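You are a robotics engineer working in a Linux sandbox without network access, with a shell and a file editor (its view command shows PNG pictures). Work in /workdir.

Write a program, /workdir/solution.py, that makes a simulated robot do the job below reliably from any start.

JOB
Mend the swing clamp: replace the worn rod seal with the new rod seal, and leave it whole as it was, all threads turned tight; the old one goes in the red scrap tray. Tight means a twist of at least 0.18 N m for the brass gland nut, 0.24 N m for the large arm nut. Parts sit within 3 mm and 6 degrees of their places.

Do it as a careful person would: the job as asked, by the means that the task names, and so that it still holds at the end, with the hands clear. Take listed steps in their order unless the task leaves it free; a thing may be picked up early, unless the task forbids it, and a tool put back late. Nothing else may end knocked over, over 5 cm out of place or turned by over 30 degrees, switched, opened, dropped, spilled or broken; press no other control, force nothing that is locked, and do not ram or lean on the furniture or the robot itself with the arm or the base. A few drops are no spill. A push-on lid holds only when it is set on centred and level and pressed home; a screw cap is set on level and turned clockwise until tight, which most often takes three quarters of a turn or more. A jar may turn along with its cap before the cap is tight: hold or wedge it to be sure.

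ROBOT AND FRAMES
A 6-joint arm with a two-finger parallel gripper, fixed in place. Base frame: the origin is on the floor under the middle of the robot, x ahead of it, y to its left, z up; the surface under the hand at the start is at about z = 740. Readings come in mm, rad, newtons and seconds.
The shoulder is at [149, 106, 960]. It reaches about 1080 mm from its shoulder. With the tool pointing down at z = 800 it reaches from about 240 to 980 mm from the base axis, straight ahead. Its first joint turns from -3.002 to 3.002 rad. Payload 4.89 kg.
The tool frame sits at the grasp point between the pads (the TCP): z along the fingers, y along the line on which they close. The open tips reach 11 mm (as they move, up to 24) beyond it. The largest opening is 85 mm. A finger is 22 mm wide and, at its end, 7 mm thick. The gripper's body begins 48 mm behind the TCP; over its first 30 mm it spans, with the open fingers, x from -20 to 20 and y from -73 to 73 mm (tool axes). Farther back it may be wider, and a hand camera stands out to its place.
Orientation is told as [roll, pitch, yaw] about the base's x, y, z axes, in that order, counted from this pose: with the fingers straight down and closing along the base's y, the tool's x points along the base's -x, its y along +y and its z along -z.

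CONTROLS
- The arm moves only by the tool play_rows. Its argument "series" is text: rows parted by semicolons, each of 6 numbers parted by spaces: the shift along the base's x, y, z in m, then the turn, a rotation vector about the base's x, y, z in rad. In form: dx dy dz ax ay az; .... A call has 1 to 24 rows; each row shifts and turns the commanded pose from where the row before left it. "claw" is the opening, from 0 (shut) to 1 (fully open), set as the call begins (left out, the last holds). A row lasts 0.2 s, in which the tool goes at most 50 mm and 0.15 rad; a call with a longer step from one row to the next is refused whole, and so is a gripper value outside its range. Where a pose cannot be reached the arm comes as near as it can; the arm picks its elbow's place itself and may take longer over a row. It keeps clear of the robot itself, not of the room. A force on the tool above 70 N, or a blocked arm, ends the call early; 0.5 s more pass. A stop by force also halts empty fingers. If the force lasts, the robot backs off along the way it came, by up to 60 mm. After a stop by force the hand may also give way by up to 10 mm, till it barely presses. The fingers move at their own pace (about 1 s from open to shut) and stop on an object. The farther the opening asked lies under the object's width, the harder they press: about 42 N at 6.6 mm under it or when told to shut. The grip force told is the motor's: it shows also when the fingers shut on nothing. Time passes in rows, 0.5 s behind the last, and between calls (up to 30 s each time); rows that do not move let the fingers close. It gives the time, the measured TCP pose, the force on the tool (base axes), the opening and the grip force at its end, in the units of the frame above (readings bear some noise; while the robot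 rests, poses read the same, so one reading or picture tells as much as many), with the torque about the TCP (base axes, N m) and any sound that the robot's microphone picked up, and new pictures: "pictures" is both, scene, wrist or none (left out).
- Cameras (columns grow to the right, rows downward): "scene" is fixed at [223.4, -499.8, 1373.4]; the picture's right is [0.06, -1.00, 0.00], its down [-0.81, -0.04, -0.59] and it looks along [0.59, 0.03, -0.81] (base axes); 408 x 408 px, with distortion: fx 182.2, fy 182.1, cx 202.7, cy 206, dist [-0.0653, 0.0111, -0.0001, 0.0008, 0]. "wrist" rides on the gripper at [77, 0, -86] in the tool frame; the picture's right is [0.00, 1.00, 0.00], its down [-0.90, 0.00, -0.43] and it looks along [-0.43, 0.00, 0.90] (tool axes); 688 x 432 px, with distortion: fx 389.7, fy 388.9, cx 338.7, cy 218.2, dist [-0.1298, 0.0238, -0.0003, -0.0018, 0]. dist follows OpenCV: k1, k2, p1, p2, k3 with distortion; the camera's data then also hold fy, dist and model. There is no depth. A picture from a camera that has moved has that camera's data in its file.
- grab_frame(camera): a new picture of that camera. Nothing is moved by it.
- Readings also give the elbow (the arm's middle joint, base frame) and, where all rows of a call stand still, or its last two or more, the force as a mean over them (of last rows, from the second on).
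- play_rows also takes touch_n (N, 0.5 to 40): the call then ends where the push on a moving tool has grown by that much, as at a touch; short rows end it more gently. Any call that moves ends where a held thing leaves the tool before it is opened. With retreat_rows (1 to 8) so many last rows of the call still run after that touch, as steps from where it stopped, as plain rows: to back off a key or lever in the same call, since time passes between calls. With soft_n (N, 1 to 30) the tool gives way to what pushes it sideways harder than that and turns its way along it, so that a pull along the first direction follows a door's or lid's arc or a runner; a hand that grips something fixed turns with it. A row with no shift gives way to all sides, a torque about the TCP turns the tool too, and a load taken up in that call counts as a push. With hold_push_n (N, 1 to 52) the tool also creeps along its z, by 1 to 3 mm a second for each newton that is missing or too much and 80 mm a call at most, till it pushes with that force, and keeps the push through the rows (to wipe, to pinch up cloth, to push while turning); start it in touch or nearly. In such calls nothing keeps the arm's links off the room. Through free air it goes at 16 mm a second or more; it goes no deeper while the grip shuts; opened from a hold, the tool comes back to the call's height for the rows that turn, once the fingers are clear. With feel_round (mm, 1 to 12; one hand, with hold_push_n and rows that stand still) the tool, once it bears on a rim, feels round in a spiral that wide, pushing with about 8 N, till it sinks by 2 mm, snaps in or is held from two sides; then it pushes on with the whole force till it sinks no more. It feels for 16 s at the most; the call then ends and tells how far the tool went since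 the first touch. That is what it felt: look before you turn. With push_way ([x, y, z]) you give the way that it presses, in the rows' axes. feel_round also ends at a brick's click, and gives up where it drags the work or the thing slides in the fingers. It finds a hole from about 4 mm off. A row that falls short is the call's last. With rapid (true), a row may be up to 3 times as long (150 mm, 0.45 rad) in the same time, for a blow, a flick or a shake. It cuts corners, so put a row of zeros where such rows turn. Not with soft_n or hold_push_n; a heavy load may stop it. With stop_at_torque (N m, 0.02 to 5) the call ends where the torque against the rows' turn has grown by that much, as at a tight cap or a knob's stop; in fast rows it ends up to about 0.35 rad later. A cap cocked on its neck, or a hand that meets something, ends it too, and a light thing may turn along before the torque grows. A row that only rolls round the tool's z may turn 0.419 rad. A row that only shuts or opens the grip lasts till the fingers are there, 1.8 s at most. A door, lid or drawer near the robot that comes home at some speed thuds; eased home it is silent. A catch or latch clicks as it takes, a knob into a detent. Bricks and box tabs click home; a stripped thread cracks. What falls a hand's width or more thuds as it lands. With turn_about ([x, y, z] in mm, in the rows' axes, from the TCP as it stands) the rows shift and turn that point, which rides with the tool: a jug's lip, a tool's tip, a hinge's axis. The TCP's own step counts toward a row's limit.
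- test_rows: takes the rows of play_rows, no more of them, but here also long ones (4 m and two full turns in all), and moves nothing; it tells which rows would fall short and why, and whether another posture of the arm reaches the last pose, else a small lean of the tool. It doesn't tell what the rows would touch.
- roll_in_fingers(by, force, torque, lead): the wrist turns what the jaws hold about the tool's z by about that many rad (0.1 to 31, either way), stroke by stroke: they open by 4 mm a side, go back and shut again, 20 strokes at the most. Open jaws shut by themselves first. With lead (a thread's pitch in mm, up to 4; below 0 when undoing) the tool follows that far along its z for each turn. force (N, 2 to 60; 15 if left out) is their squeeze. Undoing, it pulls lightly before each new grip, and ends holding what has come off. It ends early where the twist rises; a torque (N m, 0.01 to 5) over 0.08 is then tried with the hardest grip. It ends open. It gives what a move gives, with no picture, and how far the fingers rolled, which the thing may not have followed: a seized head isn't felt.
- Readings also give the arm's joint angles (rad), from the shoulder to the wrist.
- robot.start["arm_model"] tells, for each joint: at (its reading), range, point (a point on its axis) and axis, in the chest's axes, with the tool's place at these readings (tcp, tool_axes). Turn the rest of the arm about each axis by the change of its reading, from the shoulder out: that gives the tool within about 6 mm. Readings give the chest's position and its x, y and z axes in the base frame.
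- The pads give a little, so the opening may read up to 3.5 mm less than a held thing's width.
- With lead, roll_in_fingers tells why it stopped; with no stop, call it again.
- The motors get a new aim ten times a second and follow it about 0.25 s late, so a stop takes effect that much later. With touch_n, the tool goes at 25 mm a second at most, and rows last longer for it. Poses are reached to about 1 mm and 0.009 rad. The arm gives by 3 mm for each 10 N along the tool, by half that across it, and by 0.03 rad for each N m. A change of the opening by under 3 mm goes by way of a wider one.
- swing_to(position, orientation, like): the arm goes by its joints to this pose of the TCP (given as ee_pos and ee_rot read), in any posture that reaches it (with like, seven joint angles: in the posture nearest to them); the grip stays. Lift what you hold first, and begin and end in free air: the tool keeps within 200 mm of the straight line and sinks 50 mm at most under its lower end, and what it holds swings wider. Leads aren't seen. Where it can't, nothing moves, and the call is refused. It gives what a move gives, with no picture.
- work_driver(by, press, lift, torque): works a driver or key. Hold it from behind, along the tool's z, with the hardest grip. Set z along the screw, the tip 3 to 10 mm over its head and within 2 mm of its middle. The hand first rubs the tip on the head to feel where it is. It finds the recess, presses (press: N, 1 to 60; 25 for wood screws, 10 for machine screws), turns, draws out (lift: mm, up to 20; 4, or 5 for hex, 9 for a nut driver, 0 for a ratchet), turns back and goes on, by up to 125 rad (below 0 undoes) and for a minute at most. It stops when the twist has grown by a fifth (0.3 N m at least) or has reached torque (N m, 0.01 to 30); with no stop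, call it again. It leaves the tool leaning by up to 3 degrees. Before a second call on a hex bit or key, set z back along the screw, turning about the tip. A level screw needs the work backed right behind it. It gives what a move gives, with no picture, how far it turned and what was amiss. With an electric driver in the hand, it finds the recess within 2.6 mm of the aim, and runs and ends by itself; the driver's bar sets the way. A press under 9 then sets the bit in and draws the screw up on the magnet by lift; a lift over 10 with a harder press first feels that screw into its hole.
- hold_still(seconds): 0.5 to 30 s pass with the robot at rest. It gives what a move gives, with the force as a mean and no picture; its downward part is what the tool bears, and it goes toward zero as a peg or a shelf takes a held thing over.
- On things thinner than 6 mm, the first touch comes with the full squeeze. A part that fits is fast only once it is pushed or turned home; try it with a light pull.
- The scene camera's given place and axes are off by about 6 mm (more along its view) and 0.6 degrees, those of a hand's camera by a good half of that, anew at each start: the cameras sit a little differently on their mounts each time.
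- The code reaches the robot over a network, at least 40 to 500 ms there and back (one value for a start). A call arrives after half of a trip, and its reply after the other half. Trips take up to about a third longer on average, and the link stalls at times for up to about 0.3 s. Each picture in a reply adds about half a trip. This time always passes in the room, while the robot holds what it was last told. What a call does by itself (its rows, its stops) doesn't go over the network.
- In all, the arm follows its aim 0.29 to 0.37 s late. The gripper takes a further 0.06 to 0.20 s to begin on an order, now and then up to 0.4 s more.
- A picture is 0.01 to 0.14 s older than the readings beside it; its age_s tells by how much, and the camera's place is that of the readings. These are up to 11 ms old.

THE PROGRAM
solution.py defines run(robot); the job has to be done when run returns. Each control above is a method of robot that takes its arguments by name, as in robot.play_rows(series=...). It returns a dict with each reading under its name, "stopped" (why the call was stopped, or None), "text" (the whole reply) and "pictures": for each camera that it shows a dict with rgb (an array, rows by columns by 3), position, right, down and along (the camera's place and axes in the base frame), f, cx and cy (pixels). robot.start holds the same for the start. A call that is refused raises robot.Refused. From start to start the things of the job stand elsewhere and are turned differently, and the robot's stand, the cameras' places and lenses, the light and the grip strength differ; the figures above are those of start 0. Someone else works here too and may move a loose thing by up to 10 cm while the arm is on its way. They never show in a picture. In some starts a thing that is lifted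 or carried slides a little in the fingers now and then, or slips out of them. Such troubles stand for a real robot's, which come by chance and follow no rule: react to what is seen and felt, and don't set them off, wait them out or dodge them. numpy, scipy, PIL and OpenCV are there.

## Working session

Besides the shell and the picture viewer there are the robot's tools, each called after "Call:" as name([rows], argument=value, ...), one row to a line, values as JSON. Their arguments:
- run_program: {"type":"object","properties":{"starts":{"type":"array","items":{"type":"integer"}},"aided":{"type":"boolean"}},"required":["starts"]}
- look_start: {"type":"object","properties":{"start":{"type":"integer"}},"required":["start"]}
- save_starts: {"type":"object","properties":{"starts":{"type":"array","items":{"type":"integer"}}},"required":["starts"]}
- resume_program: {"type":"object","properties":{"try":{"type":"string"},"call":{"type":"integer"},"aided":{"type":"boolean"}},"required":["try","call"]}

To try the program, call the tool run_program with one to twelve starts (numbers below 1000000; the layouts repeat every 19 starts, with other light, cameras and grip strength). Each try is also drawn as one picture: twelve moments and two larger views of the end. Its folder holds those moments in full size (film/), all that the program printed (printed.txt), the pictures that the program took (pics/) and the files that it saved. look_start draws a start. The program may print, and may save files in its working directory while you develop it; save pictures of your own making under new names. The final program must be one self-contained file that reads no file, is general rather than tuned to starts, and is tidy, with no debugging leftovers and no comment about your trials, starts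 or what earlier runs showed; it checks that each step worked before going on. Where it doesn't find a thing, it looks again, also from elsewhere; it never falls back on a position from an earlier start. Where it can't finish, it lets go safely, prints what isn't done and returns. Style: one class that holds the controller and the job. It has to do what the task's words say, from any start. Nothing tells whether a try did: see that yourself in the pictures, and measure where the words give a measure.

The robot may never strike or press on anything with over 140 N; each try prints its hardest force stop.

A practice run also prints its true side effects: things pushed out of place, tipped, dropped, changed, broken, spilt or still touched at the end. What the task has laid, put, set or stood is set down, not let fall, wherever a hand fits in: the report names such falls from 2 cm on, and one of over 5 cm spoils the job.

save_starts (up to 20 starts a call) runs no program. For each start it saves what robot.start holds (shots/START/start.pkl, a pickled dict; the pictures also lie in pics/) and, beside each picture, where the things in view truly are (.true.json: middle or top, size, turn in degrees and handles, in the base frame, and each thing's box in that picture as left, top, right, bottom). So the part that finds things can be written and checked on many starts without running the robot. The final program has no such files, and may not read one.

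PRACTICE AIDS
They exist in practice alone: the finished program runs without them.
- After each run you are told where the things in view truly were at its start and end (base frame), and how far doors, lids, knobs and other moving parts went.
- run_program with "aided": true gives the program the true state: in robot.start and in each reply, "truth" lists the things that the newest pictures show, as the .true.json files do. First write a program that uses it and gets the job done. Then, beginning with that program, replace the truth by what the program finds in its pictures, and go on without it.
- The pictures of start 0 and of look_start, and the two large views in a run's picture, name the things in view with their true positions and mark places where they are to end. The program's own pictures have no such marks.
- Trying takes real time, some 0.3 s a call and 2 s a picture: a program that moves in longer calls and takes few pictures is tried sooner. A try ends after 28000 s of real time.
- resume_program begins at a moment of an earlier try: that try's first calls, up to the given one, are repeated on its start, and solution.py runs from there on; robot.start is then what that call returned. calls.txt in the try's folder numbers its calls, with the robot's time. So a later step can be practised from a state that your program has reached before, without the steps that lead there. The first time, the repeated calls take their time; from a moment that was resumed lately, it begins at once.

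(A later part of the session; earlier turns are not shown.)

```bash
cd /workdir; sed -n 860,1300p dev/main.py; cat dev/wrap.py
```

```text
        cost = 0.03 * overhang - np.minimum(gap, 15)
        cost += [abs(angles(hand)[2]) for _, hand in options] if part.round else [0, 12, 12]
        for index in np.argsort(cost):
            if gap[index] > 0 and self.can_reach(raised(options[index][1], 45)):
                return options[index]
        raise RuntimeError(f'there is no room to grip the {part.name}')

    def grasp(self, part):
        """Grips a part that has just been seen, after a close look, and lifts it."""
        pose, hand = self.choose_grip(part)
        hold = inv(pose) @ hand
        self.travel(raised(hand, 45), opening=part.opening + 6)
        quality, pose = self.match_lying(self.look(), part, pose, 4)
        if quality < 0.45:
            raise RuntimeError(f'the {part.name} is no longer where it was seen')
        part.pose, hand = pose, pose @ hold
        self.move(raised(hand, 25), rest=2)
        self.settle()
        if self.feel_to(hand) > 3.5:
            raise RuntimeError(f'the fingers met something above the {part.name}')
        self.grip(part)
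        self.take(part)
        self.lift(15)

    def pick_up(self, part):
        """Finds a loose part, stands it up if it is tipped over, and lifts it."""
        for _ in range(4):
            self.locate(part)
            quarters = tipped(part.pose)
            self.grasp(part)
            if not quarters:
                part.fallen = False
                return
            self.park()
        raise RuntimeError(f'the {part.name} does not stay upright')

    def choose_place(self, part):
        """A pose on bare table near the clamp for the held part, with room for the hand.

        A round part is turned up as far as the hold on it allows.
        """
        rests = [frame(yaw=angles(self.clamp)[2]) @ part.rest]
        if part.round:
            rest = stance(part.shape, int(self.in_hand[2, 2] < 0.2))
            heading = angles(rest @ inv(self.in_hand))[2]
            rests = [frame(yaw=yaw - heading) @ rest for yaw in (0, -QUARTER, QUARTER)]
        ticks = np.arange(-264, 265, 12)
        poses = np.array([frame(self.clamp[:3, 3] + (x, y, 0)) @ rest
                          for x, y in product(ticks, ticks) for rest in rests])
        x, _, half_x, half_y, _, _, _ = part.shape.solids[0]
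        outline = np.vstack([border(x, 0, half_x, half_y, 0, 5, 12)[:, :3], [x, 0, 5]])
        points = place(poses, outline)
        margin = np.minimum(self.room(points), self.distance_to_things(points, part)).min(axis=1)
        hands = poses @ inv(self.in_hand)
        gap, overhang = self.clearance(hands, part)
        offsets = poses[:, :3, 3] - self.clamp[:3, 3]
        cost = (norm(offsets, axis=1) + np.maximum(offsets @ self.outward(self.clamp), -60)
                + 0.1 * overhang - 4 * np.minimum(margin, 42) - 2 * np.minimum(gap, 35)
                - 20 * hands[:, 1, 1])
        fitting = np.flatnonzero((margin > 20) & (gap > 10))
        for index in fitting[np.argsort(cost[fitting])][:40]:
            if self.can_reach(raised(hands[index], 45)):
                return poses[index]
        raise RuntimeError(f'there is no free place for the {part.name}')

    def set_down(self, pose):
        """Lowers the held part until it stands at this pose, and lets go of it."""
        hand = pose @ inv(self.in_hand)
        self.travel(raised(hand, 35))
        if self.feel_to(raised(hand, -12), 3.0, 3.0) > 24:
            raise RuntimeError(f'something is in the way of the {self.held.name}')
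        self.release()
        self.lift(30)

    def park(self):
        """Sets the held part down on the table, after a look that the place is still free."""
        pose = self.choose_place(self.held)
        for _ in range(3):
            hand = pose @ inv(self.in_hand)
            self.travel(self.overhead(hand)[0])
            self.measure_hold(self.look())
            seen, pose = pose, self.choose_place(self.held)
            if norm(pose[:3, 3] - seen[:3, 3]) < 40:
                break
        self.set_down(pose)

    def slide_home(self, part):
        """Lowers the held part over the rod until it sits, feeling round where it catches."""
        hand = self.clamp @ part.seat @ inv(self.in_hand)
        self.travel(raised(hand, part.hover - 4))
        for _ in range(4):
            self.feel_to(raised(self.aim, hand[2, 3] - 4 - self.aim[2, 3]))
            if self.hand[2, 3] - hand[2, 3] < 3:
                return
            self.follow([self.aim] * 3, hold_push_n=5, feel_round=3, push_way=[0, 0, -1])
        raise RuntimeError(f'the {part.name} does not go down to its seat')

    # ------------------------------------------------------------------------ threads

    def stroke_start(self, nut, hold, height, way):
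        """The hand pose at which a stroke begins; way is 1 for undoing and -1 for doing up."""
        return raised(self.clamp @ nut.seat @ frame(yaw=-way * nut.stroke / 2) @ hold, height)

    def swing_back(self, nut, start):
        """Opens the fingers around a nut and turns the hand to the start of the next stroke."""
        back = frame(start[:3, 3], angles(self.aim)[2])
        self.follow([back] * 4 + between(back, start, 1, 0.395), opening=nut.opening)

    def turn_nut(self, nut, poses, **options):
        """Closes the fingers on a nut and makes a stroke. Tells whether it ran to its end."""
        ran = self.follow([self.aim] * 4 + poses, opening=0, **options)
        if not nut.width[0] <= self.width <= nut.width[1]:
            raise RuntimeError(f'the fingers lost the {nut.name}')
        return ran

    def unscrew(self, nut, hold, height):
        """Undoes a nut stroke by stroke, until a light pull draws it off."""
        axis = (self.clamp @ nut.seat)[:3, 3]
        self.grip(nut)
        for _ in range(int(2 * THREAD_TURNS * TURN / nut.stroke)):
            height = min(height + nut.lead * nut.stroke / TURN, THREAD_TURNS * nut.lead + 1)
            nearly_off = height > THREAD_TURNS * nut.lead - 2.5
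            turn = self.spin(axis, nut.stroke, nut.lead, 0.395)
            tug = [raised(turn[-1], 4)] * (4 if nearly_off else 0)
            self.turn_nut(nut, turn + tug)
            if nearly_off and self.pull < 3.5 and self.move(raised(self.aim, 8), 2, touch_n=6):
                nut.pose = self.hand @ frame((0, 0, -hold[2, 3]), -angles(hold)[2])
                return
            self.swing_back(nut, self.stroke_start(nut, hold, height, 1))
        raise RuntimeError(f'the {nut.name} does not come off')

    def start_thread(self, nut):
        """Sets the held nut on its thread and turns it until it withstands a pull."""
        seat = self.clamp @ nut.seat
        axis, entry = seat[:3, 3], THREAD_TURNS * nut.lead
        yaw = angles(self.aim @ self.in_hand)[2]
        hand = frame(axis + (0, 0, entry), yaw) @ inv(self.in_hand)
        self.travel(raised(hand, 9))
        for attempt in range(3):
            if self.feel_to(raised(hand, -5), 2.5, 1.5) < 1:
                raise RuntimeError(f'the {nut.name} missed its thread')
            if attempt:
                self.follow([self.aim] * 3, hold_push_n=4, feel_round=3, push_way=[0, 0, -1])
            turn = [raised(pose, -2.5) for pose in self.spin(axis, -QUARTER, nut.lead)]
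            self.follow([raised(self.aim, -2.5)] * 3 + turn, stop_at_torque=0.15)
            down = self.hand[2, 3]
            self.follow([raised(self.aim, 7)] * 4)
            if self.pull > 4 and self.hand[2, 3] - down < 2:
                self.follow([raised(self.aim, -4.5)] * 2)
                return entry - nut.lead / 4
            self.move(raised(self.aim, 4))
            self.move(raised(hand, 9), rest=2)
        raise RuntimeError(f'the {nut.name} does not take its thread')

    def screw_down(self, nut, hold, height):
        """Runs a nut down its thread, stroke by stroke, and tightens it. Returns the twist."""
        axis, twist, margin = (self.clamp @ nut.seat)[:3, 3], 0.0, 1.35
        for _ in range(int(2 * THREAD_TURNS * TURN / nut.stroke)):
            self.swing_back(nut, self.stroke_start(nut, hold, height, -1))
            height = max(0.0, height - nut.lead * nut.stroke / TURN)
            turn = self.spin(axis, -nut.stroke, nut.lead, 0.395 if height > 0.9 else 0.13)
            if twist > SNUG:
                self.grip(nut)
                margin = max(1.05, margin - 0.1)
            elif self.turn_nut(nut, turn, stop_at_torque=SNUG):
                continue
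            twist = self.tighten(nut, axis, angles(turn[-1])[2])
            if twist > margin * nut.twist:
                self.follow([self.aim], opening=nut.opening)
                return twist
        raise RuntimeError(f'the {nut.name} does not come tight')

    def tighten(self, nut, axis, last_yaw):
        """Turns on in small steps until the twist is well over what is asked, and returns it.

        It ends sooner at the end of the stroke, or where the jaws ride up the nut's corners.
        """
        twist, narrowest = 0.0, self.width
        while (angles(self.aim)[2] > last_yaw and twist < 1.45 * nut.twist
               and self.width < narrowest + 1.0):
            self.follow(self.spin(axis, -0.04) * 2)
            readings = [self.state['moment'][2]]
            while len(readings) < 5 and np.mean(readings) > nut.twist:
                self.follow([self.aim])
                readings.append(self.state['moment'][2])
            twist, narrowest = max(twist, np.mean(readings)), min(narrowest, self.width)
        return twist

    # ------------------------------------------------------------------------ the job

    def inspect_seat(self, part, hand):
        """Hovers over the seat of a part that may be on it. Returns how high it sits, or None."""
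        if part.pose is None or norm((part.pose - self.clamp @ part.seat)[:2, 3]) > 40:
            return None
        self.travel(raised(hand, part.hover), opening=part.opening)
        return self.height_on_seat(part, self.look())

    def take_off(self, part):
        """Takes a part off the clamp. Returns False if it is not on the clamp."""
        hold = self.seat_hold(part)
        hand = self.stroke_start(part, hold, 0, 1) if part.lead else self.clamp @ part.seat @ hold
        height = self.inspect_seat(part, hand)
        if height is None:
            return False
        height = max(0.0, height)
        if self.feel_to(raised(hand, height)) > 2.5:
            raise RuntimeError(f'the fingers met something above the {part.name}')
        if part.lead:
            self.unscrew(part, hold, height)
        else:
            self.grip(part)
        self.take(part)
        self.lift(hand[2, 3] + part.hover - self.aim[2, 3])
        return True

    def remove(self, part):
        if self.take_off(part):
            self.park()
        else:
            self.locate(part)

    def look_in_tray(self):
        """Finds the tray again and tells whether the worn seal lies in it."""
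        for _ in range(2):
            centre = self.tray[:3, 3]
            view = self.look_at(centre, 300, angles(self.tray)[2])
            if not self.spot_tray(view, centre, 150):
                if not any(self.spot_tray(wide, centre, 400) for wide in self.survey()):
                    break
            elif norm(self.tray[:3, 3] - centre) < 30:
                floor = list(product(np.arange(-40, 41, 2), np.arange(-54, 55, 2), [12]))
                pixels = self.project(view, place(self.tray, floor))
                taken = self.sample(view.clear - view.colours['red'], pixels)
                return taken.sum() * 4 > 350
        raise RuntimeError('the scrap tray was not found')

    def scrap(self, seal):
        if not self.take_off(seal):
            if self.look_in_tray():
                return
            self.pick_up(seal)
        for _ in range(3):
            centre = self.tray[:3, 3]
            poses = [self.tray @ frame((0, 0, TRAY_FLOOR), yaw - angles(inv(self.in_hand))[2])
                     for yaw in (-QUARTER, QUARTER)]
            hands = [pose @ inv(self.in_hand) for pose in poses]
            order = np.argsort([hand[:3, 2] @ self.outward(hand) for hand in hands])
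            best = next((index for index in order if self.can_reach(hands[index])), None)
            if best is None:
                raise RuntimeError('the scrap tray is out of reach')
            self.travel(self.within_reach(frame(centre + (0, 0, TRANSIT + 20),
                                                angles(hands[best])[2])))
            if not self.spot_tray(self.look(), centre, 150):
                raise RuntimeError('the scrap tray is no longer where it was seen')
            if norm(self.tray[:3, 3] - centre) < 10:
                break
        self.set_down(poses[best])
        if not self.look_in_tray():
            raise RuntimeError(f'the {seal.name} is not in the tray')

    def install(self, part):
        """Puts a part on the clamp, tightens it if it is a nut, and checks that it sits."""
        hold = self.seat_hold(part)
        seat = self.clamp @ part.seat
        hand = self.stroke_start(part, hold, 0, -1) if part.lead else seat @ hold
        height = self.inspect_seat(part, hand)
        if height is not None and part.lead:
            height = max(0.0, height)
            self.feel_to(raised(hand, height))
        elif height is None or height > 2:
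            if height is None:
                self.pick_up(part)
            else:
                self.take_off(part)
            if norm(difference(inv(self.in_hand), hold)[3:]) > 1:
                raise RuntimeError(f'the {part.name} has to be gripped another way')
            self.travel(raised(hand, part.hover))
            if not self.measure_hold(self.look()):
                raise RuntimeError(f'the {part.name} sits badly in the fingers')
            if part.lead:
                height = self.start_thread(part)
            else:
                self.slide_home(part)
            self.release()
        if part.lead:
            twist = self.screw_down(part, hold, height)
            print(f'The {part.name} is tightened to {twist:.2f} N m.')
        self.lift(hand[2, 3] + part.hover - self.aim[2, 3])
        height = self.height_on_seat(part, self.look())
        if height is None or height > 2:
            raise RuntimeError(f'the {part.name} does not sit in its place')

    def recover(self):
        """Gets the hand free and empty after a setback."""
        self.aim = self.hand
        if not self.held and self.state['grasp_force'] > 5:
            self.follow([self.aim], opening=self.width + 12)
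        top = self.overhead(self.aim)
        if top and not self.move(top[0], 5, touch_n=15):
            raise RuntimeError('the hand cannot be drawn up')
        if self.held:
            self.park()

    def persist(self, step, *arguments):
        """Does a step, and after a setback does it again from what is then to be seen."""
        for attempt in range(ATTEMPTS):
            try:
                if attempt:
                    self.recover()
                return step(*arguments)
            except self.setbacks as setback:
                print(f'Setback: {setback}.')
        raise RuntimeError(f'{ATTEMPTS} attempts failed')

    def find_loose_things(self):
        seal = tray = False
        for count, view in enumerate(self.survey(), 1):
            tray = tray or self.spot_tray(view, self.clamp[:3, 3], 420)
            seal = seal or self.spot(view, self.new_seal, self.clamp[:3, 3], 420)
            if count >= 3 and tray and seal:
                return
        raise RuntimeError('the new rod seal or the scrap tray was not found')

    def stand_clear(self):
        """Sets down what is still held and takes the hand up and away from the work."""
        try:
            self.recover()
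        except self.setbacks:
            if self.held:
                self.feel_to(raised(self.aim, self.table - self.aim[2, 3]), 3.0)
                self.release()
                self.lift(30)
        if self.clamp is not None:
            back = self.clamp[:3, 3] - 150 * self.outward(self.clamp) + (0, 0, TRANSIT + 100)
            self.travel(self.within_reach(frame(back)), opening=85)

    def mend(self):
        steps = [('find the clamp', self.find_clamp),
                 ('find the new rod seal and the scrap tray', self.find_loose_things)]
        steps += [(f'take off the {part.name}', self.remove, part) for part in self.stack[::-1]]
        steps += [('put the worn rod seal in the scrap tray', self.scrap, self.worn_seal)]
        steps += [(f'fit the {part.name}', self.install, part)
                  for part in (self.new_seal, *self.stack)]
        steps += [('see that the worn rod seal is still in the tray', self.scrap, self.worn_seal)]
        try:
            while steps:
                self.persist(*steps[0][1:])
                steps.pop(0)
            print('The clamp is mended.')
        except RuntimeError as reason:
            print(f'Stopped, as {reason}. Not done: {"; ".join(step[0] for step in steps)}.')
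        try:
            self.stand_clear()
        except self.setbacks as reason:
            print(f'The hand is not clear of the work: {reason}.')


def run(robot):
    ClampMender(robot).mend()


# ======================= development wrapper =======================
import pickle, traceback, time, warnings
warnings.filterwarnings('ignore',message='Gimbal')
np.set_printoptions(precision=2,suppress=True,linewidth=200)
class Logged(ClampMender):
    n=0; step=''; calls=0
    def log(s,*a):
        with open('log.txt','a') as f: print('%6.0f'%s.state['time_s'],*a,file=f)
    def follow(s,poses,opening=None,**o):
        try: r=super().follow(poses,opening,**o)
        finally:
            st=s.state; s.calls+=1
            with open('moves.txt','a') as f: print('%6.0f'%st['time_s'],len(poses),opening,{k:v for k,v in o.items()},'aim',s.aim[:3,3],angles(s.aim),'err',difference(s.hand,s.aim)*[1,1,1,1e3,1e3,1e3],'F',st.get('mean force',st['wrist_force']),'M',st['moment'],'w',st['grip_width'],'g',st['grasp_force'],(st['stopped'] or '')[:60],st.get('sound',''),file=f)
            if st.get('sound'): s.log('SOUND',st['sound'])
            if 'feel_round' in o: s.log('feel',st.get('the tool went since the first touch'),st['stopped'])
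        return r
    def look(s):
        v=super().look(); pic=s.state['pictures']['wrist']; s.n+=1; v.n=s.n; v.rgb=pic['rgb']; v.truth=s.state.get('truth')
        d={'pic':{k:x for k,x in pic.items() if k!='rgb'},'png':cv2.imencode('.png',pic['rgb'])[1],'ee_pos':s.state['ee_pos'],'ee_rot':s.state['ee_rot'],'w':s.width,'truth':v.truth,'mount':s.mount,'clamp':s.clamp,'tray':s.tray,'held':s.held and s.held.name,'in_hand':s.in_hand,'poses':[p.pose for p in s.parts],'step':s.step}
        pickle.dump(d,open('v%03d.pkl'%s.n,'wb')); return v
    def fit(s,views,form,*a,**k):
        r=super().fit(views,form,*a,**k); v=views[-1]
        name=next((n for n in ('SEAL','PLATE','ARM','GLAND_NUT','ARM_NUT') if globals()[n] is form),'whole'); e=''
        if v.truth and name!='whole':
            c=place(r[0],{'SEAL':(0,0,9),'PLATE':(0,0,9),'ARM':(-35,0,4.5),'GLAND_NUT':(0,0,9),'ARM_NUT':(0,0,10)}[name])
            t=min([t for t in v.truth if 'centre' in t],key=lambda t:norm(c-t['centre']),default=None)
            if t: e='%s err %s yaw %s tilt %s'%(t['name'][:9],c-t['centre'],t['yaw'],t['tilt'])
        who=[f.name for f in traceback.extract_stack()[:-1] if f.name[0]!='<'][-1]
        s.log('  fit v%d'%v.n,who,name,'q%.2f'%r[1],r[0][:3,3],np.degrees(angles(r[0])),e)
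        with open('fits.pkl','ab') as f: pickle.dump((v.n,who,name,r[0],r[1]),f)
        return r
    def colour_share(s,view,colour,*a):
        r=super().colour_share(view,colour,*a); s.log('      share',colour,'%.2f'%r); return r
    def measure_hold(s,v):
        a=s.in_hand; r=super().measure_hold(v); s.log('  slid',s.held.name,r,difference(s.in_hand,a)*[1,1,1,57.3,57.3,57.3]); return r
    def persist(s,step,*a):
        s.step=step.__name__+' '+(a[0].name if a else ''); s.log('STEP',s.step,'calls',s.calls); return super().persist(step,*a)
    def recover(s):
        s.log('RECOVER'); return super().recover()
def run(robot):
    m=Logged(robot); pickle.dump({k:v for k,v in robot.start.items()},open('start.pkl','wb'))
    import builtins; p=builtins.print
    def pr(*a,**k):
        if 'file' not in k: m.log('PRINT',*a)
        p(*a,**k)
    globals()['print']=pr
    m.mend()
```

```bash
cd /workdir; cat dev/main.py dev/wrap.py > solution.py; python3 -c "
import solution, pickle
print('ok')
"; python3 -m pyflakes dev/main.py 2>&1 | head; cat dev/off.py; ls runs; nproc
```

```text
ok
python3.13: No module named pyflakes
import sys,pickle,time; sys.path.insert(0,'/workdir/dev')
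from main import *
class Fake:
    Refused=KeyError
    def __init__(s,start): s.start=start
def ld(n): return pickle.load(open('/workdir/runs/'+n+'.pkl','rb'))
def mk(s,start=None):
    return ClampMender(Fake(start or pickle.load(open(f'/workdir/shots/{s}/start.pkl','rb'))))
def vw(m,n):
    d=ld(n) if isinstance(n,str) else n; m.state=dict(m.state,ee_pos=d['ee_pos'],ee_rot=d['ee_rot'],grip_width=d['w'])
    hand=m.given_camera(d['pic'])@inv(m.nominal_mount); hand[:3,3]=d['ee_pos']; v=m.read(d['pic'],hand); v.rgb=d['pic']['rgb']; v.truth=d.get('truth'); return v
def overlay(m,v,form,pose,others=(),k=3,size=None,gain=0):
    pts,px,nr=m.visible_edges(v,form,pose,list(others))
    im=(255*(v.rgb[:,:,::-1]/255.)**.7).astype(np.uint8); im[v.clear<.5]=(im[v.clear<.5]*[1.0,.6,.6]+[50,0,0]).clip(0,255)
    c=m.project(v,place(pose,form.edges[:,:3])); lo,hi=c.min(0),c.max(0); mid=(lo+hi)/2; h=(hi-lo).max()/2+14
    if size: k=size/(2*h)
    n=int(round(2*h*k)); M=np.array([[k,0,n/2-k*mid[0]],[0,k,n/2-k*mid[1]]]); im=cv2.warpAffine(im,M,(n,n),flags=cv2.INTER_CUBIC)
    if len(px):
        o,w=m.nearest_edges(v,px,nr,2)
        for q,oo,ww in zip(px,o,w): cv2.circle(im,tuple(np.round((M[:,:2]@q+M[:,2])*8).astype(int)),8,(255,255,0) if abs(oo)<.8 and ww>EDGE_CONTRAST else (0,0,255),-1,cv2.LINE_AA,3)
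    return im
def sheet(ims,cols,out='/workdir/pics/m.png'):
    h=max(i.shape[0] for i in ims);w=max(i.shape[1] for i in ims)
    ims=[cv2.copyMakeBorder(i,0,h-i.shape[0],0,w-i.shape[1],0) for i in ims]
    while len(ims)%cols: ims.append(ims[0]*0)
    cv2.imwrite(out,np.vstack([np.hstack(ims[i:i+cols]) for i in range(0,len(ims),cols)]))
def whole(m):
    solids, edges, drums = list(BODY.solids), [BODY.edges], list(BODY.drums)
    for part in m.stack:
        x, y, z = part.seat[:3, 3]; offset = np.array([x, y, 0, 0, 0, z, z])
        solids += [solid + offset for solid in part.shape.solids]; drums += [solid + offset for solid in part.shape.drums]; edges.append(part.shape.edges + [x, y, z, 0, 0, 0])
    return shape(solids, edges, drums)
np.set_printoptions(precision=2,suppress=True,linewidth=200)
def lv(run,n,m=None):
    d=pickle.load(open('/workdir/runs/%s/v%03d.pkl'%(run,n),'rb')); d['pic']['rgb']=cv2.imdecode(d['png'],1)
    if m is None: m=mk(0,pickle.load(open('/workdir/runs/%s/start.pkl'%run,'rb')))
    m.mount,m.clamp,m.tray,m.in_hand=d['mount'],d['clamp'],d['tray'],d['in_hand']
    if m.clamp is not None: m.table=m.clamp[2,3]
    for p,q in zip(m.parts,d['poses']): p.pose=q
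    m.held=next((p for p in m.parts if p.name==d['held'] and p.pose is None),None)
    v=vw(m,d); v.step=d['step']; return m,v
def fits(run):
    f=open('/workdir/runs/%s/fits.pkl'%run,'rb'); out=[]
    while True:
        try: out.append(pickle.load(f))
        except EOFError: return out
def label(im,t): cv2.putText(im,t,(3,12),0,0.42,(0,255,255),1,cv2.LINE_AA); return im
002_start1
003_start0
004_start0
005_start0
006_start0
007_start0
008_start0
009_start0
010_start0
011_start0
012_start0
013_start0
014_start0
015_start0
016_start0
017_start0
018_start1
018_start10
018_start11
018_start12
018_start2
018_start3
018_start4
018_start5
018_start6
018_start7
018_start8
018_start9
019_start9
020_start0
021_start0
021_start1
021_start2
021_start5
022_start3
022_start4
022_start6
022_start7
022_start8
022_start9
2
```

Call:
run_program(starts=[3,4], aided=true)

```text
start 3: the program ran to its end; ended at 1394 s after 736 calls; force stops 0; side effects: none; picture: runs/023_start3/film.png
truly, at the start (base frame, mm): new rod seal middle [765.0, -367.0, 749.0], turned 164.0 degrees; gland plate middle [840.0, -170.0, 815.0], turned -90.0 degrees; clamp arm middle [805.0, -170.0, 871.0], turned -90.0 degrees; brass gland nut middle [840.0, -216.0, 833.0], turned -90.0 degrees; large arm nut middle [840.0, -170.0, 893.0], turned -90.0 degrees; scrap top [860.0, 70.0, 744.0], turned -90.0 degrees
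truly, at the end (base frame, mm): gland plate middle [840.0, -170.0, 815.0], turned -90.0 degrees; clamp arm middle [805.0, -169.0, 871.0], turned -92.0 degrees; brass gland nut middle [840.0, -124.0, 833.0], turned -160.0 degrees; brass gland nut middle [840.0, -216.0, 833.0], turned -128.0 degrees; large arm nut middle [840.0, -170.0, 893.0], turned 178.0 degrees; worn rod seal middle [855.0, 69.0, 753.0], turned 90.0 degrees; scrap top [860.0, 70.0, 744.0], turned -90.0 degrees; red scrap tray middle [860.0, 70.0, 755.0], turned -90.0 degrees; leaflet middle [1068.0, -145.0, 873.0], turned -86.0 degrees
The brass gland nut is tightened to 0.31 N m.
The brass gland nut is tightened to 0.29 N m.
The large arm nut is tightened to 0.39 N m.
The clamp is mended.

start 4: the program ran to its end; ended at 1386 s after 702 calls; force stops 0; side effects: none; picture: runs/023_start4/film.png
truly, at the start (base frame, mm): new rod seal middle [672.0, -392.0, 749.0], turned -174.0 degrees; gland plate middle [840.0, -220.0, 815.0], turned -90.0 degrees; clamp arm middle [805.0, -220.0, 871.0], turned -90.0 degrees; scrap top [860.0, 20.0, 744.0], turned -90.0 degrees
truly, at the end (base frame, mm): gland plate middle [840.0, -220.0, 815.0], turned -89.0 degrees; clamp arm middle [805.0, -220.0, 871.0], turned -91.0 degrees; brass gland nut middle [840.0, -174.0, 833.0], turned -116.0 degrees; brass gland nut middle [840.0, -266.0, 833.0], turned -52.0 degrees; large arm nut middle [840.0, -220.0, 893.0], turned -119.0 degrees; worn rod seal middle [860.0, 19.0, 753.0], turned 90.0 degrees; scrap top [860.0, 20.0, 744.0], turned -90.0 degrees; red scrap tray middle [860.0, 20.0, 755.0], turned -90.0 degrees
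The brass gland nut is tightened to 0.26 N m.
The brass gland nut is tightened to 0.29 N m.
The large arm nut is tightened to 0.38 N m.
The clamp is mended.
```

View /workdir/runs/023_start3/film.png

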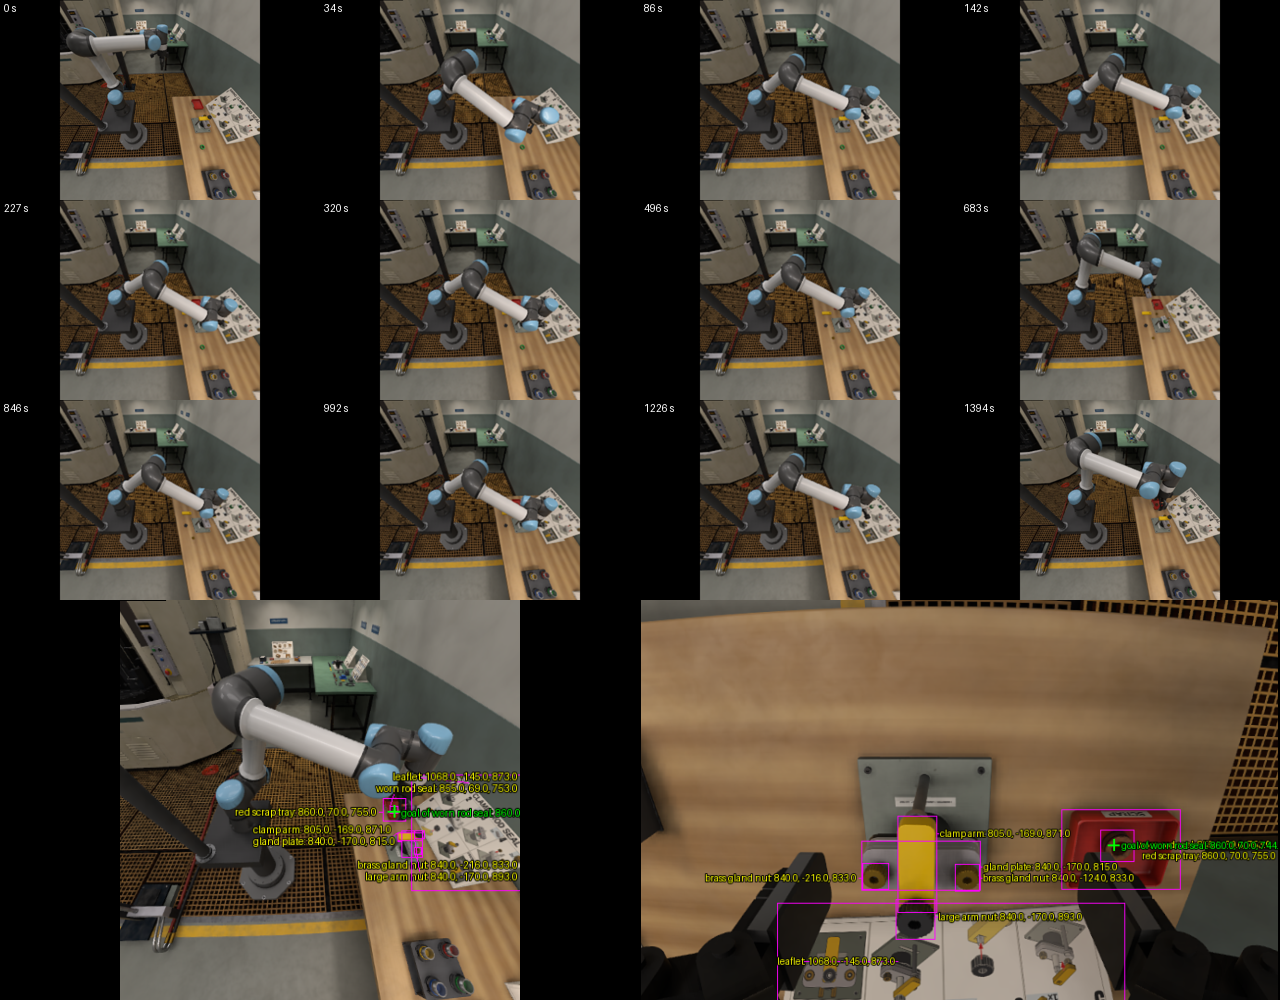

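```bash
cd /workdir; grep -v share runs/023_start3/log.txt | cut -c1-170 | head -150
```

```text
     0 STEP find_clamp  calls 0
     9   fit v1 calibrate whole q0.92 [ 839.72 -171.68  738.11] [ 0.    0.   -0.05] 
    40   fit v7 calibrate whole q0.86 [ 839.91 -170.23  739.84] [ 0.    0.   -0.13] 
    40 STEP find_loose_things  calls 18
    45   fit v8 match_lying SEAL q0.80 [ 764.1  -366.88  739.85] [0. 0. 0.] new rod s err [-0.9   0.12 -0.15] yaw 164.0 tilt 0
    45   fit v8 match_lying SEAL q0.24 [ 765.18 -382.28  739.84] [0. 0. 0.] new rod s err [  0.18 -15.28  -0.16] yaw 164.0 tilt 0
    45   fit v8 match_lying SEAL q0.33 [ 754.38 -364.69  739.85] [0. 0. 0.] new rod s err [-10.62   2.31  -0.15] yaw 164.0 tilt 0
    45   fit v8 match_lying SEAL q0.49 [ 764.16 -356.9   739.85] [0. 0. 0.] new rod s err [-0.84 10.1  -0.15] yaw 164.0 tilt 0
    60 STEP remove large arm nut calls 26
    69   fit v11 height_on_seat ARM_NUT q0.88 [ 840.08 -170.03  883.28] [ 0.    0.   -0.13] large arm err [ 0.08 -0.03  0.28] yaw -90.0 tilt 0
   152   fit v12 measure_hold ARM_NUT q0.64 [ 670.57 -145.64  913.92] [-0.02 -0.2  17.01] large arm err [-0.46  0.35  0.92] yaw 157.0 tilt 0
   152   fit v12 measure_hold ARM_NUT q0.62 [ 671.34 -145.75  913.17] [-0.23 -0.9  17.02] large arm err [0.17 0.25 0.17] yaw 157.0 tilt 0
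   152   fit v12 measure_hold ARM_NUT q0.55 [ 671.38 -145.77  913.65] [-0.56 -1.96 17.02] large arm err [0.02 0.23 0.64] yaw 157.0 tilt 0
   152   slid large arm nut True [-0.89  0.03 -0.68  0.   -0.28  0.  ]
   163 STEP remove clamp arm calls 56
   169   fit v13 height_on_seat ARM q0.98 [ 839.41 -170.18  867.2 ] [ 0.    0.   -0.17] clamp arm err [-0.59 -0.08  0.7 ] yaw -90.0 tilt 0
   180   fit v14 measure_hold ARM q0.79 [745.12 -38.23 912.81] [ 0.22  5.41 -0.14] clamp arm err [-0.29 -0.16 -0.41] yaw -90.0 tilt 5
   180   fit v14 measure_hold ARM q0.79 [745.15 -38.23 912.8 ] [ 0.22  5.37 -0.14] clamp arm err [-0.27 -0.17 -0.45] yaw -90.0 tilt 5
   180   fit v14 measure_hold ARM q0.79 [745.12 -38.23 912.81] [ 0.22  5.41 -0.14] clamp arm err [-0.29 -0.16 -0.41] yaw -90.0 tilt 5
   180   slid clamp arm True [ 0.66  0.02 -0.12  0.   -0.38  0.  ]
   189 STEP remove brass gland nut calls 69
   199   fit v15 height_on_seat GLAND_NUT q0.91 [ 839.9  -216.02  823.49] [ 0.    0.   -0.13] brass gla err [-0.1  -0.02 -0.51] yaw -90.0 tilt 0
   344   fit v16 measure_hold GLAND_NUT q0.88 [ 706.51 -290.31  913.13] [-0.34  0.13 89.98] brass gla err [-0.54 -0.29  0.13] yaw -42.0 tilt 0
   344   fit v16 measure_hold GLAND_NUT q0.96 [ 707.07 -290.31  912.23] [-0.07  0.13 89.98] brass gla err [ 0.05 -0.29 -0.77] yaw -42.0 tilt 0
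   344   fit v16 measure_hold GLAND_NUT q0.94 [ 706.79 -290.31  912.59] [-0.04  0.13 89.98] brass gla err [-0.22 -0.29 -0.41] yaw -42.0 tilt 0
   344   slid brass gland nut True [-0.77  0.05 -2.47 -0.   -0.19 -0.  ]
   354 STEP remove brass gland nut calls 134
   364   fit v17 height_on_seat GLAND_NUT q0.92 [ 840.07 -123.97  823.76] [ 0.    0.   -0.13] brass gla err [ 0.07  0.03 -0.24] yaw -90.0 tilt 0
   508   fit v18 measure_hold GLAND_NUT q0.91 [816.05 -50.15 912.96] [ 0.13  0.13 -0.02] brass gla err [0.07 0.83 0.96] yaw -133.0 tilt 0
   508   fit v18 measure_hold GLAND_NUT q0.89 [816.   -51.51 911.35] [-0.56  0.13 -0.02] brass gla err [ 0.02 -0.42 -0.65] yaw -133.0 tilt 0
   508   fit v18 measure_hold GLAND_NUT q0.91 [816.01 -51.35 911.43] [-0.19  0.13 -0.02] brass gla err [ 0.03 -0.32 -0.57] yaw -133.0 tilt 0
   508   slid brass gland nut True [-0.16  0.01 -1.24  0.    0.16  0.  ]
   519 STEP remove gland plate calls 199
   525   fit v19 height_on_seat PLATE q0.99 [ 839.9  -170.    806.43] [ 0.    0.   -0.25] gland pla err [-0.1  -0.    0.43] yaw -90.0 tilt 0
   544   fit v20 measure_hold PLATE q0.96 [707.79  82.63 917.45] [ 0.31 -0.08 -0.3 ] gland pla err [-0.22  0.58  0.45] yaw -90.0 tilt 0
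   544   fit v20 measure_hold PLATE q0.96 [707.79  82.49 917.35] [ 0.22 -0.08 -0.3 ] gland pla err [-0.22  0.45  0.35] yaw -90.0 tilt 0
   544   fit v20 measure_hold PLATE q0.96 [707.79  82.45 917.32] [ 0.2  -0.08 -0.3 ] gland pla err [-0.22  0.42  0.32] yaw -90.0 tilt 0
   544   slid gland plate True [-0.29  0.03 -0.33  0.    0.22  0.  ]
   553 STEP scrap worn rod seal calls 213
   561   fit v21 height_on_seat SEAL q0.65 [ 839.91 -169.82  800.62] [ 0.    0.   -0.13] worn rod  err [-0.09  0.18  0.62] yaw -90.0 tilt 0
   604 STEP install new rod seal calls 233
   611   fit v24 match_lying SEAL q0.73 [ 765.33 -366.86  739.87] [0. 0. 0.] new rod s err [ 0.33  0.14 -0.13] yaw 164.0 tilt 0
   617   fit v25 match_lying SEAL q0.87 [ 765.3  -366.52  739.96] [ 0.  0. 90.] new rod s err [ 0.3   0.48 -0.04] yaw 164.0 tilt 0
   632   fit v26 measure_hold SEAL q0.97 [ 839.46 -170.13  907.12] [ 0.1  -0.1  -0.04] new rod s err [ 0.44 -0.14  0.12] yaw 75.0 tilt 0
   632   fit v26 measure_hold SEAL q0.97 [ 839.46 -169.8   907.27] [ 0.27 -0.1  -0.04] new rod s err [0.45 0.16 0.27] yaw 75.0 tilt 0
   632   fit v26 measure_hold SEAL q0.97 [ 839.46 -170.13  907.12] [ 0.1  -0.1  -0.04] new rod s err [ 0.44 -0.14  0.12] yaw 75.0 tilt 0
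   632   slid new rod seal True [-0.46  0.07  0.33  0.    0.26  0.  ]
   647 feel [-0.9, 0.3, -65.8] None
   656   fit v27 height_on_seat SEAL q0.75 [ 839.79 -169.87  800.59] [ 0.    0.   -0.13] new rod s err [-0.21  0.13  0.59] yaw 74.0 tilt 0
   656 STEP install gland plate calls 257
   664   fit v28 match_lying PLATE q0.79 [709.04  82.45 739.89] [ 0.    0.   -0.31] gland pla err [ 0.04  0.45 -0.11] yaw -90.0 tilt 0
   664   fit v28 match_lying PLATE q0.79 [709.04  82.45 739.89] [  0.     0.   179.68] gland pla err [ 0.04  0.45 -0.11] yaw -90.0 tilt 0
   664   fit v28 match_lying PLATE q0.56 [709.06  91.49 739.87] [ 0.    0.   -0.36] gland pla err [ 0.06  9.49 -0.13] yaw -90.0 tilt 0
   664   fit v28 match_lying PLATE q0.57 [709.06  91.49 739.87] [  0.     0.   179.64] gland pla err [ 0.06  9.49 -0.13] yaw -90.0 tilt 0
   664   fit v28 match_lying PLATE q0.41 [708.94  64.13 739.88] [ 0.    0.   -0.25] gland pla err [ -0.06 -17.87  -0.12] yaw -90.0 tilt 0
   664   fit v28 match_lying PLATE q0.41 [708.94  64.13 739.88] [  0.     0.   179.75] gland pla err [ -0.06 -17.87  -0.12] yaw -90.0 tilt 0
   664   fit v28 match_lying PLATE q0.33 [709.37 121.8  739.85] [  0.     0.   179.38] gland pla err [ 0.37 39.8  -0.15] yaw -90.0 tilt 0
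   664   fit v28 match_lying PLATE q0.33 [709.37 121.8  739.85] [ 0.    0.   -0.62] gland pla err [ 0.37 39.8  -0.15] yaw -90.0 tilt 0
   673   fit v29 match_lying PLATE q0.94 [709.14  82.56 740.  ] [ 0.    0.   -0.38] gland pla err [0.14 0.56 0.  ] yaw -90.0 tilt 0
   688   fit v30 measure_hold PLATE q0.93 [ 840.44 -169.43  907.9 ] [0.16 0.03 0.04] gland pla err [-0.55 -0.46 -0.1 ] yaw -90.0 tilt 0
   688   fit v30 measure_hold PLATE q0.94 [ 840.45 -168.68  908.35] [0.74 0.03 0.04] gland pla err [-0.55  0.2   0.35] yaw -90.0 tilt 0
   688   fit v30 measure_hold PLATE q0.93 [ 840.44 -169.43  907.9 ] [0.16 0.03 0.04] gland pla err [-0.55 -0.46 -0.1 ] yaw -90.0 tilt 0
   688   slid gland plate True [-0.72  0.11  0.2  -0.    0.63 -0.  ]
   703 feel [-0.5, 0.4, -48.0] stopped in row 3: it sank and bears again, or is held from two sides; the commanded pose is now the measured one
   711   fit v31 height_on_seat PLATE q1.00 [ 840.02 -170.14  806.29] [ 0.    0.   -0.21] gland pla err [ 0.02 -0.14  0.29] yaw -90.0 tilt 0
   711 STEP install brass gland nut calls 282
   715   fit v32 match_lying GLAND_NUT q0.89 [815.4  -51.49 739.84] [0. 0. 0.] brass gla err [-0.6  -0.49 -0.16] yaw -133.0 tilt 0
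   715   fit v32 match_lying GLAND_NUT q0.00 [729.57 -33.14 739.84] [0. 0. 0.] clamp arm err [19.57  4.86  0.84] yaw -90.0 tilt 6
   715   fit v32 match_lying GLAND_NUT q0.47 [749.41 -33.9  739.84] [0. 0. 0.] clamp arm err [39.41  4.1   0.84] yaw -90.0 tilt 6
   722   fit v33 match_lying GLAND_NUT q0.85 [815.48 -50.85 739.85] [ 0.  0. 45.] brass gla err [-0.52  0.15 -0.15] yaw -133.0 tilt 0
   735   fit v34 measure_hold GLAND_NUT q0.89 [ 840.66 -124.03  846.86] [-0.19 -0.12 45.  ] brass gla err [-0.37 -0.02 -0.14] yaw -133.0 tilt 0
   735   fit v34 measure_hold GLAND_NUT q0.89 [ 840.9  -124.3   846.37] [-0.21 -0.12 45.  ] brass gla err [-0.13 -0.29 -0.63] yaw -133.0 tilt 0
   735   fit v34 measure_hold GLAND_NUT q0.89 [ 841.07 -124.46  846.12] [-0.29 -0.12 45.  ] brass gla err [ 0.02 -0.44 -0.88] yaw -133.0 tilt 0
   735   slid brass gland nut True [ 0.14  0.03  0.11 -0.    0.06 -0.  ]
   932 PRINT The brass gland nut is tightened to 0.31 N m.
   935   fit v35 height_on_seat GLAND_NUT q0.96 [ 840.1  -124.1   823.31] [ 0.    0.   -0.13] brass gla err [ 0.1  -0.1  -0.69] yaw -160.0 tilt 0
   935 STEP install brass gland nut calls 399
   941   fit v36 match_lying GLAND_NUT q0.99 [ 708.98 -289.96  739.83] [0. 0. 0.] brass gla err [-0.02  0.04 -0.17] yaw -42.0 tilt 0
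   945   fit v37 match_lying GLAND_NUT q0.69 [ 709.31 -289.95  739.86] [ 0.  0. 90.] brass gla err [ 0.31  0.05 -0.14] yaw -42.0 tilt 0
   958   fit v38 measure_hold GLAND_NUT q0.95 [ 838.91 -216.17  846.61] [ 0.09  0.31 44.64] brass gla err [-0.04 -0.15 -0.39] yaw -87.0 tilt 0
   958   fit v38 measure_hold GLAND_NUT q0.92 [ 839.14 -216.41  846.37] [-0.44  0.3  44.64] brass gla err [ 0.13 -0.33 -0.63] yaw -87.0 tilt 0
   958   fit v38 measure_hold GLAND_NUT q0.90 [ 839.38 -216.6   845.87] [-0.19  0.3  44.64] brass gla err [ 0.39 -0.54 -1.13] yaw -87.0 tilt 0
   958   slid brass gland nut True [ 0.25 -0.02  0.14  0.    0.01 -0.  ]
  1152 PRINT The brass gland nut is tightened to 0.29 N m.
  1154   fit v39 height_on_seat GLAND_NUT q0.96 [ 840.04 -216.22  823.65] [ 0.    0.   -0.13] brass gla err [ 0.04 -0.22 -0.35] yaw -128.0 tilt 0
  1154 STEP install clamp arm calls 507
  1162   fit v40 match_lying ARM q0.95 [743.48 -38.35 741.16] [-0.    5.96 -0.3 ] clamp arm err [-0.87 -0.17  1.27] yaw -90.0 tilt 6
  1162   fit v40 match_lying ARM q0.53 [669.05 -38.04 741.15] [  0.     5.96 179.72] clamp arm err [-6.6  -0.21  1.26] yaw -90.0 tilt 6
  1162   fit v40 match_lying ARM q0.55 [669.05 -37.67 741.15] [  0.     5.96 179.35] clamp arm err [-6.61 -0.06  1.26] yaw -90.0 tilt 6
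  1162   fit v40 match_lying ARM q0.97 [743.49 -38.58 741.16] [ 0.    5.96 -0.65] clamp arm err [-0.86 -0.19  1.27] yaw -90.0 tilt 6
  1162   fit v40 match_lying ARM q0.35 [688.68 -37.6  741.15] [  0.     5.96 178.99] clamp arm err [13.02 -0.2   1.26] yaw -90.0 tilt 6
  1162   fit v40 match_lying ARM q0.47 [763.86 -38.7  741.15] [ 0.    5.96 -0.53] clamp arm err [19.52 -0.38  1.26] yaw -90.0 tilt 6
  1162   fit v40 match_lying ARM q0.47 [763.86 -38.5  741.15] [-0.    5.96 -0.3 ] clamp arm err [19.52 -0.32  1.26] yaw -90.0 tilt 6
  1162   fit v40 match_lying ARM q0.36 [688.68 -38.49 741.15] [   0.      5.96 -179.84] clamp arm err [13.02 -0.39  1.26] yaw -90.0 tilt 6
  1169   fit v41 match_lying ARM q0.89 [743.49 -38.05 741.15] [ 0.    5.96 -0.5 ] clamp arm err [-0.86  0.25  1.26] yaw -90.0 tilt 6
  1184   fit v42 measure_hold ARM q0.82 [ 841.22 -169.43  912.99] [0.05 0.34 0.12] clamp arm err [-0.75  0.5   0.7 ] yaw -90.0 tilt 0
  1184   fit v42 measure_hold ARM q0.84 [ 841.24 -169.42  912.94] [0.05 0.5  0.12] clamp arm err [-0.72  0.5   0.74] yaw -90.0 tilt 0
  1184   fit v42 measure_hold ARM q0.82 [ 841.22 -169.43  912.99] [0.05 0.34 0.12] clamp arm err [-0.75  0.5   0.7 ] yaw -90.0 tilt 0
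  1184   slid clamp arm True [ 0.1   0.02 -0.29  0.    0.34  0.  ]
  1192 feel [-0.2, 0.4, -11.2] stopped in row 3: it sank and bears again, or is held from two sides; the commanded pose is now the measured one
  1198   fit v43 height_on_seat ARM q0.95 [ 839.78 -169.8   867.19] [0.   0.   0.01] clamp arm err [-0.22  0.19  0.69] yaw -90.0 tilt 0
  1198 STEP install large arm nut calls 532
  1203   fit v44 match_lying ARM_NUT q0.94 [ 670.37 -171.16  739.85] [0. 0. 0.] large arm err [ 0.37 -0.16 -0.15] yaw 158.0 tilt 0
  1203   fit v44 match_lying ARM_NUT q0.00 [ 817.94 -170.61  739.84] [0. 0. 0.] new rod s err [-22.06  -0.61 -59.16] yaw 74.0 tilt 0
  1203   fit v44 match_lying ARM_NUT q0.40 [ 789.71 -179.42  739.85] [0. 0. 0.] new rod s err [-50.29  -9.42 -59.15] yaw 74.0 tilt 0
  1203   fit v44 match_lying ARM_NUT q0.55 [572.98 -78.65 739.84] [0. 0. 0.] large arm err [-97.02  92.35  -0.16] yaw 158.0 tilt 0
  1210   fit v45 match_lying ARM_NUT q0.85 [ 669.91 -171.    739.89] [ 0.  0. 90.] large arm err [-0.09 -0.   -0.11] yaw 158.0 tilt 0
  1223   fit v46 measure_hold ARM_NUT q0.66 [ 840.13 -169.83  912.9 ] [  0.19  -0.03 135.01] large arm err [ 0.16  0.19 -0.1 ] yaw -158.0 tilt 0
  1223   fit v46 measure_hold ARM_NUT q0.72 [ 839.64 -168.76  911.96] [ -0.19  -1.25 135.01] large arm err [-0.23  1.06 -1.04] yaw -158.0 tilt 0
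  1223   fit v46 measure_hold ARM_NUT q0.66 [ 840.13 -169.83  912.9 ] [  0.19  -0.03 135.01] large arm err [ 0.16  0.19 -0.1 ] yaw -158.0 tilt 0
  1223   slid large arm nut True [ 1.13  0.06 -0.83  0.   -1.59  0.  ]
  1380 PRINT The large arm nut is tightened to 0.39 N m.
  1383   fit v47 height_on_seat ARM_NUT q0.88 [ 840.01 -169.91  882.44] [ 0.    0.   -0.13] large arm err [ 0.01  0.09 -0.56] yaw 178.0 tilt 0
  1383 STEP scrap worn rod seal calls 636
  1389 PRINT The clamp is mended.
  1389 RECOVER
```

```bash
cd /workdir/dev; cat show.py; ls ../pics | head -50; ls ../runs/023_start3 | head -30; python3 show.py 023_start3:1 2 3 4 5 6
```

```text
from off import *
# show.py run:n run:n ...  (whole pictures)
ims=[]
for a in sys.argv[1:]:
    if ':' in a: run,a=a.split(':')
    m,v=lv(run,int(a)); ims.append(label(cv2.resize((255*(v.rgb[:,:,::-1]/255.)**.8).astype(np.uint8),None,fx=.8,fy=.8,interpolation=cv2.INTER_AREA),'%s v%s %s'%(run,a,v.step)))
sheet(ims,3)
card.png
m.png
m2.png
s.png
w.png
calls.txt
film
film.png
fits.pkl
log.txt
moves.txt
pics
printed.txt
solution.py
start.pkl
v001.pkl
v002.pkl
v003.pkl
v004.pkl
v005.pkl
v006.pkl
v007.pkl
v008.pkl
v009.pkl
v010.pkl
v011.pkl
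v012.pkl
v013.pkl
v014.pkl
v015.pkl
v016.pkl
v017.pkl
v018.pkl
v019.pkl
v020.pkl
```

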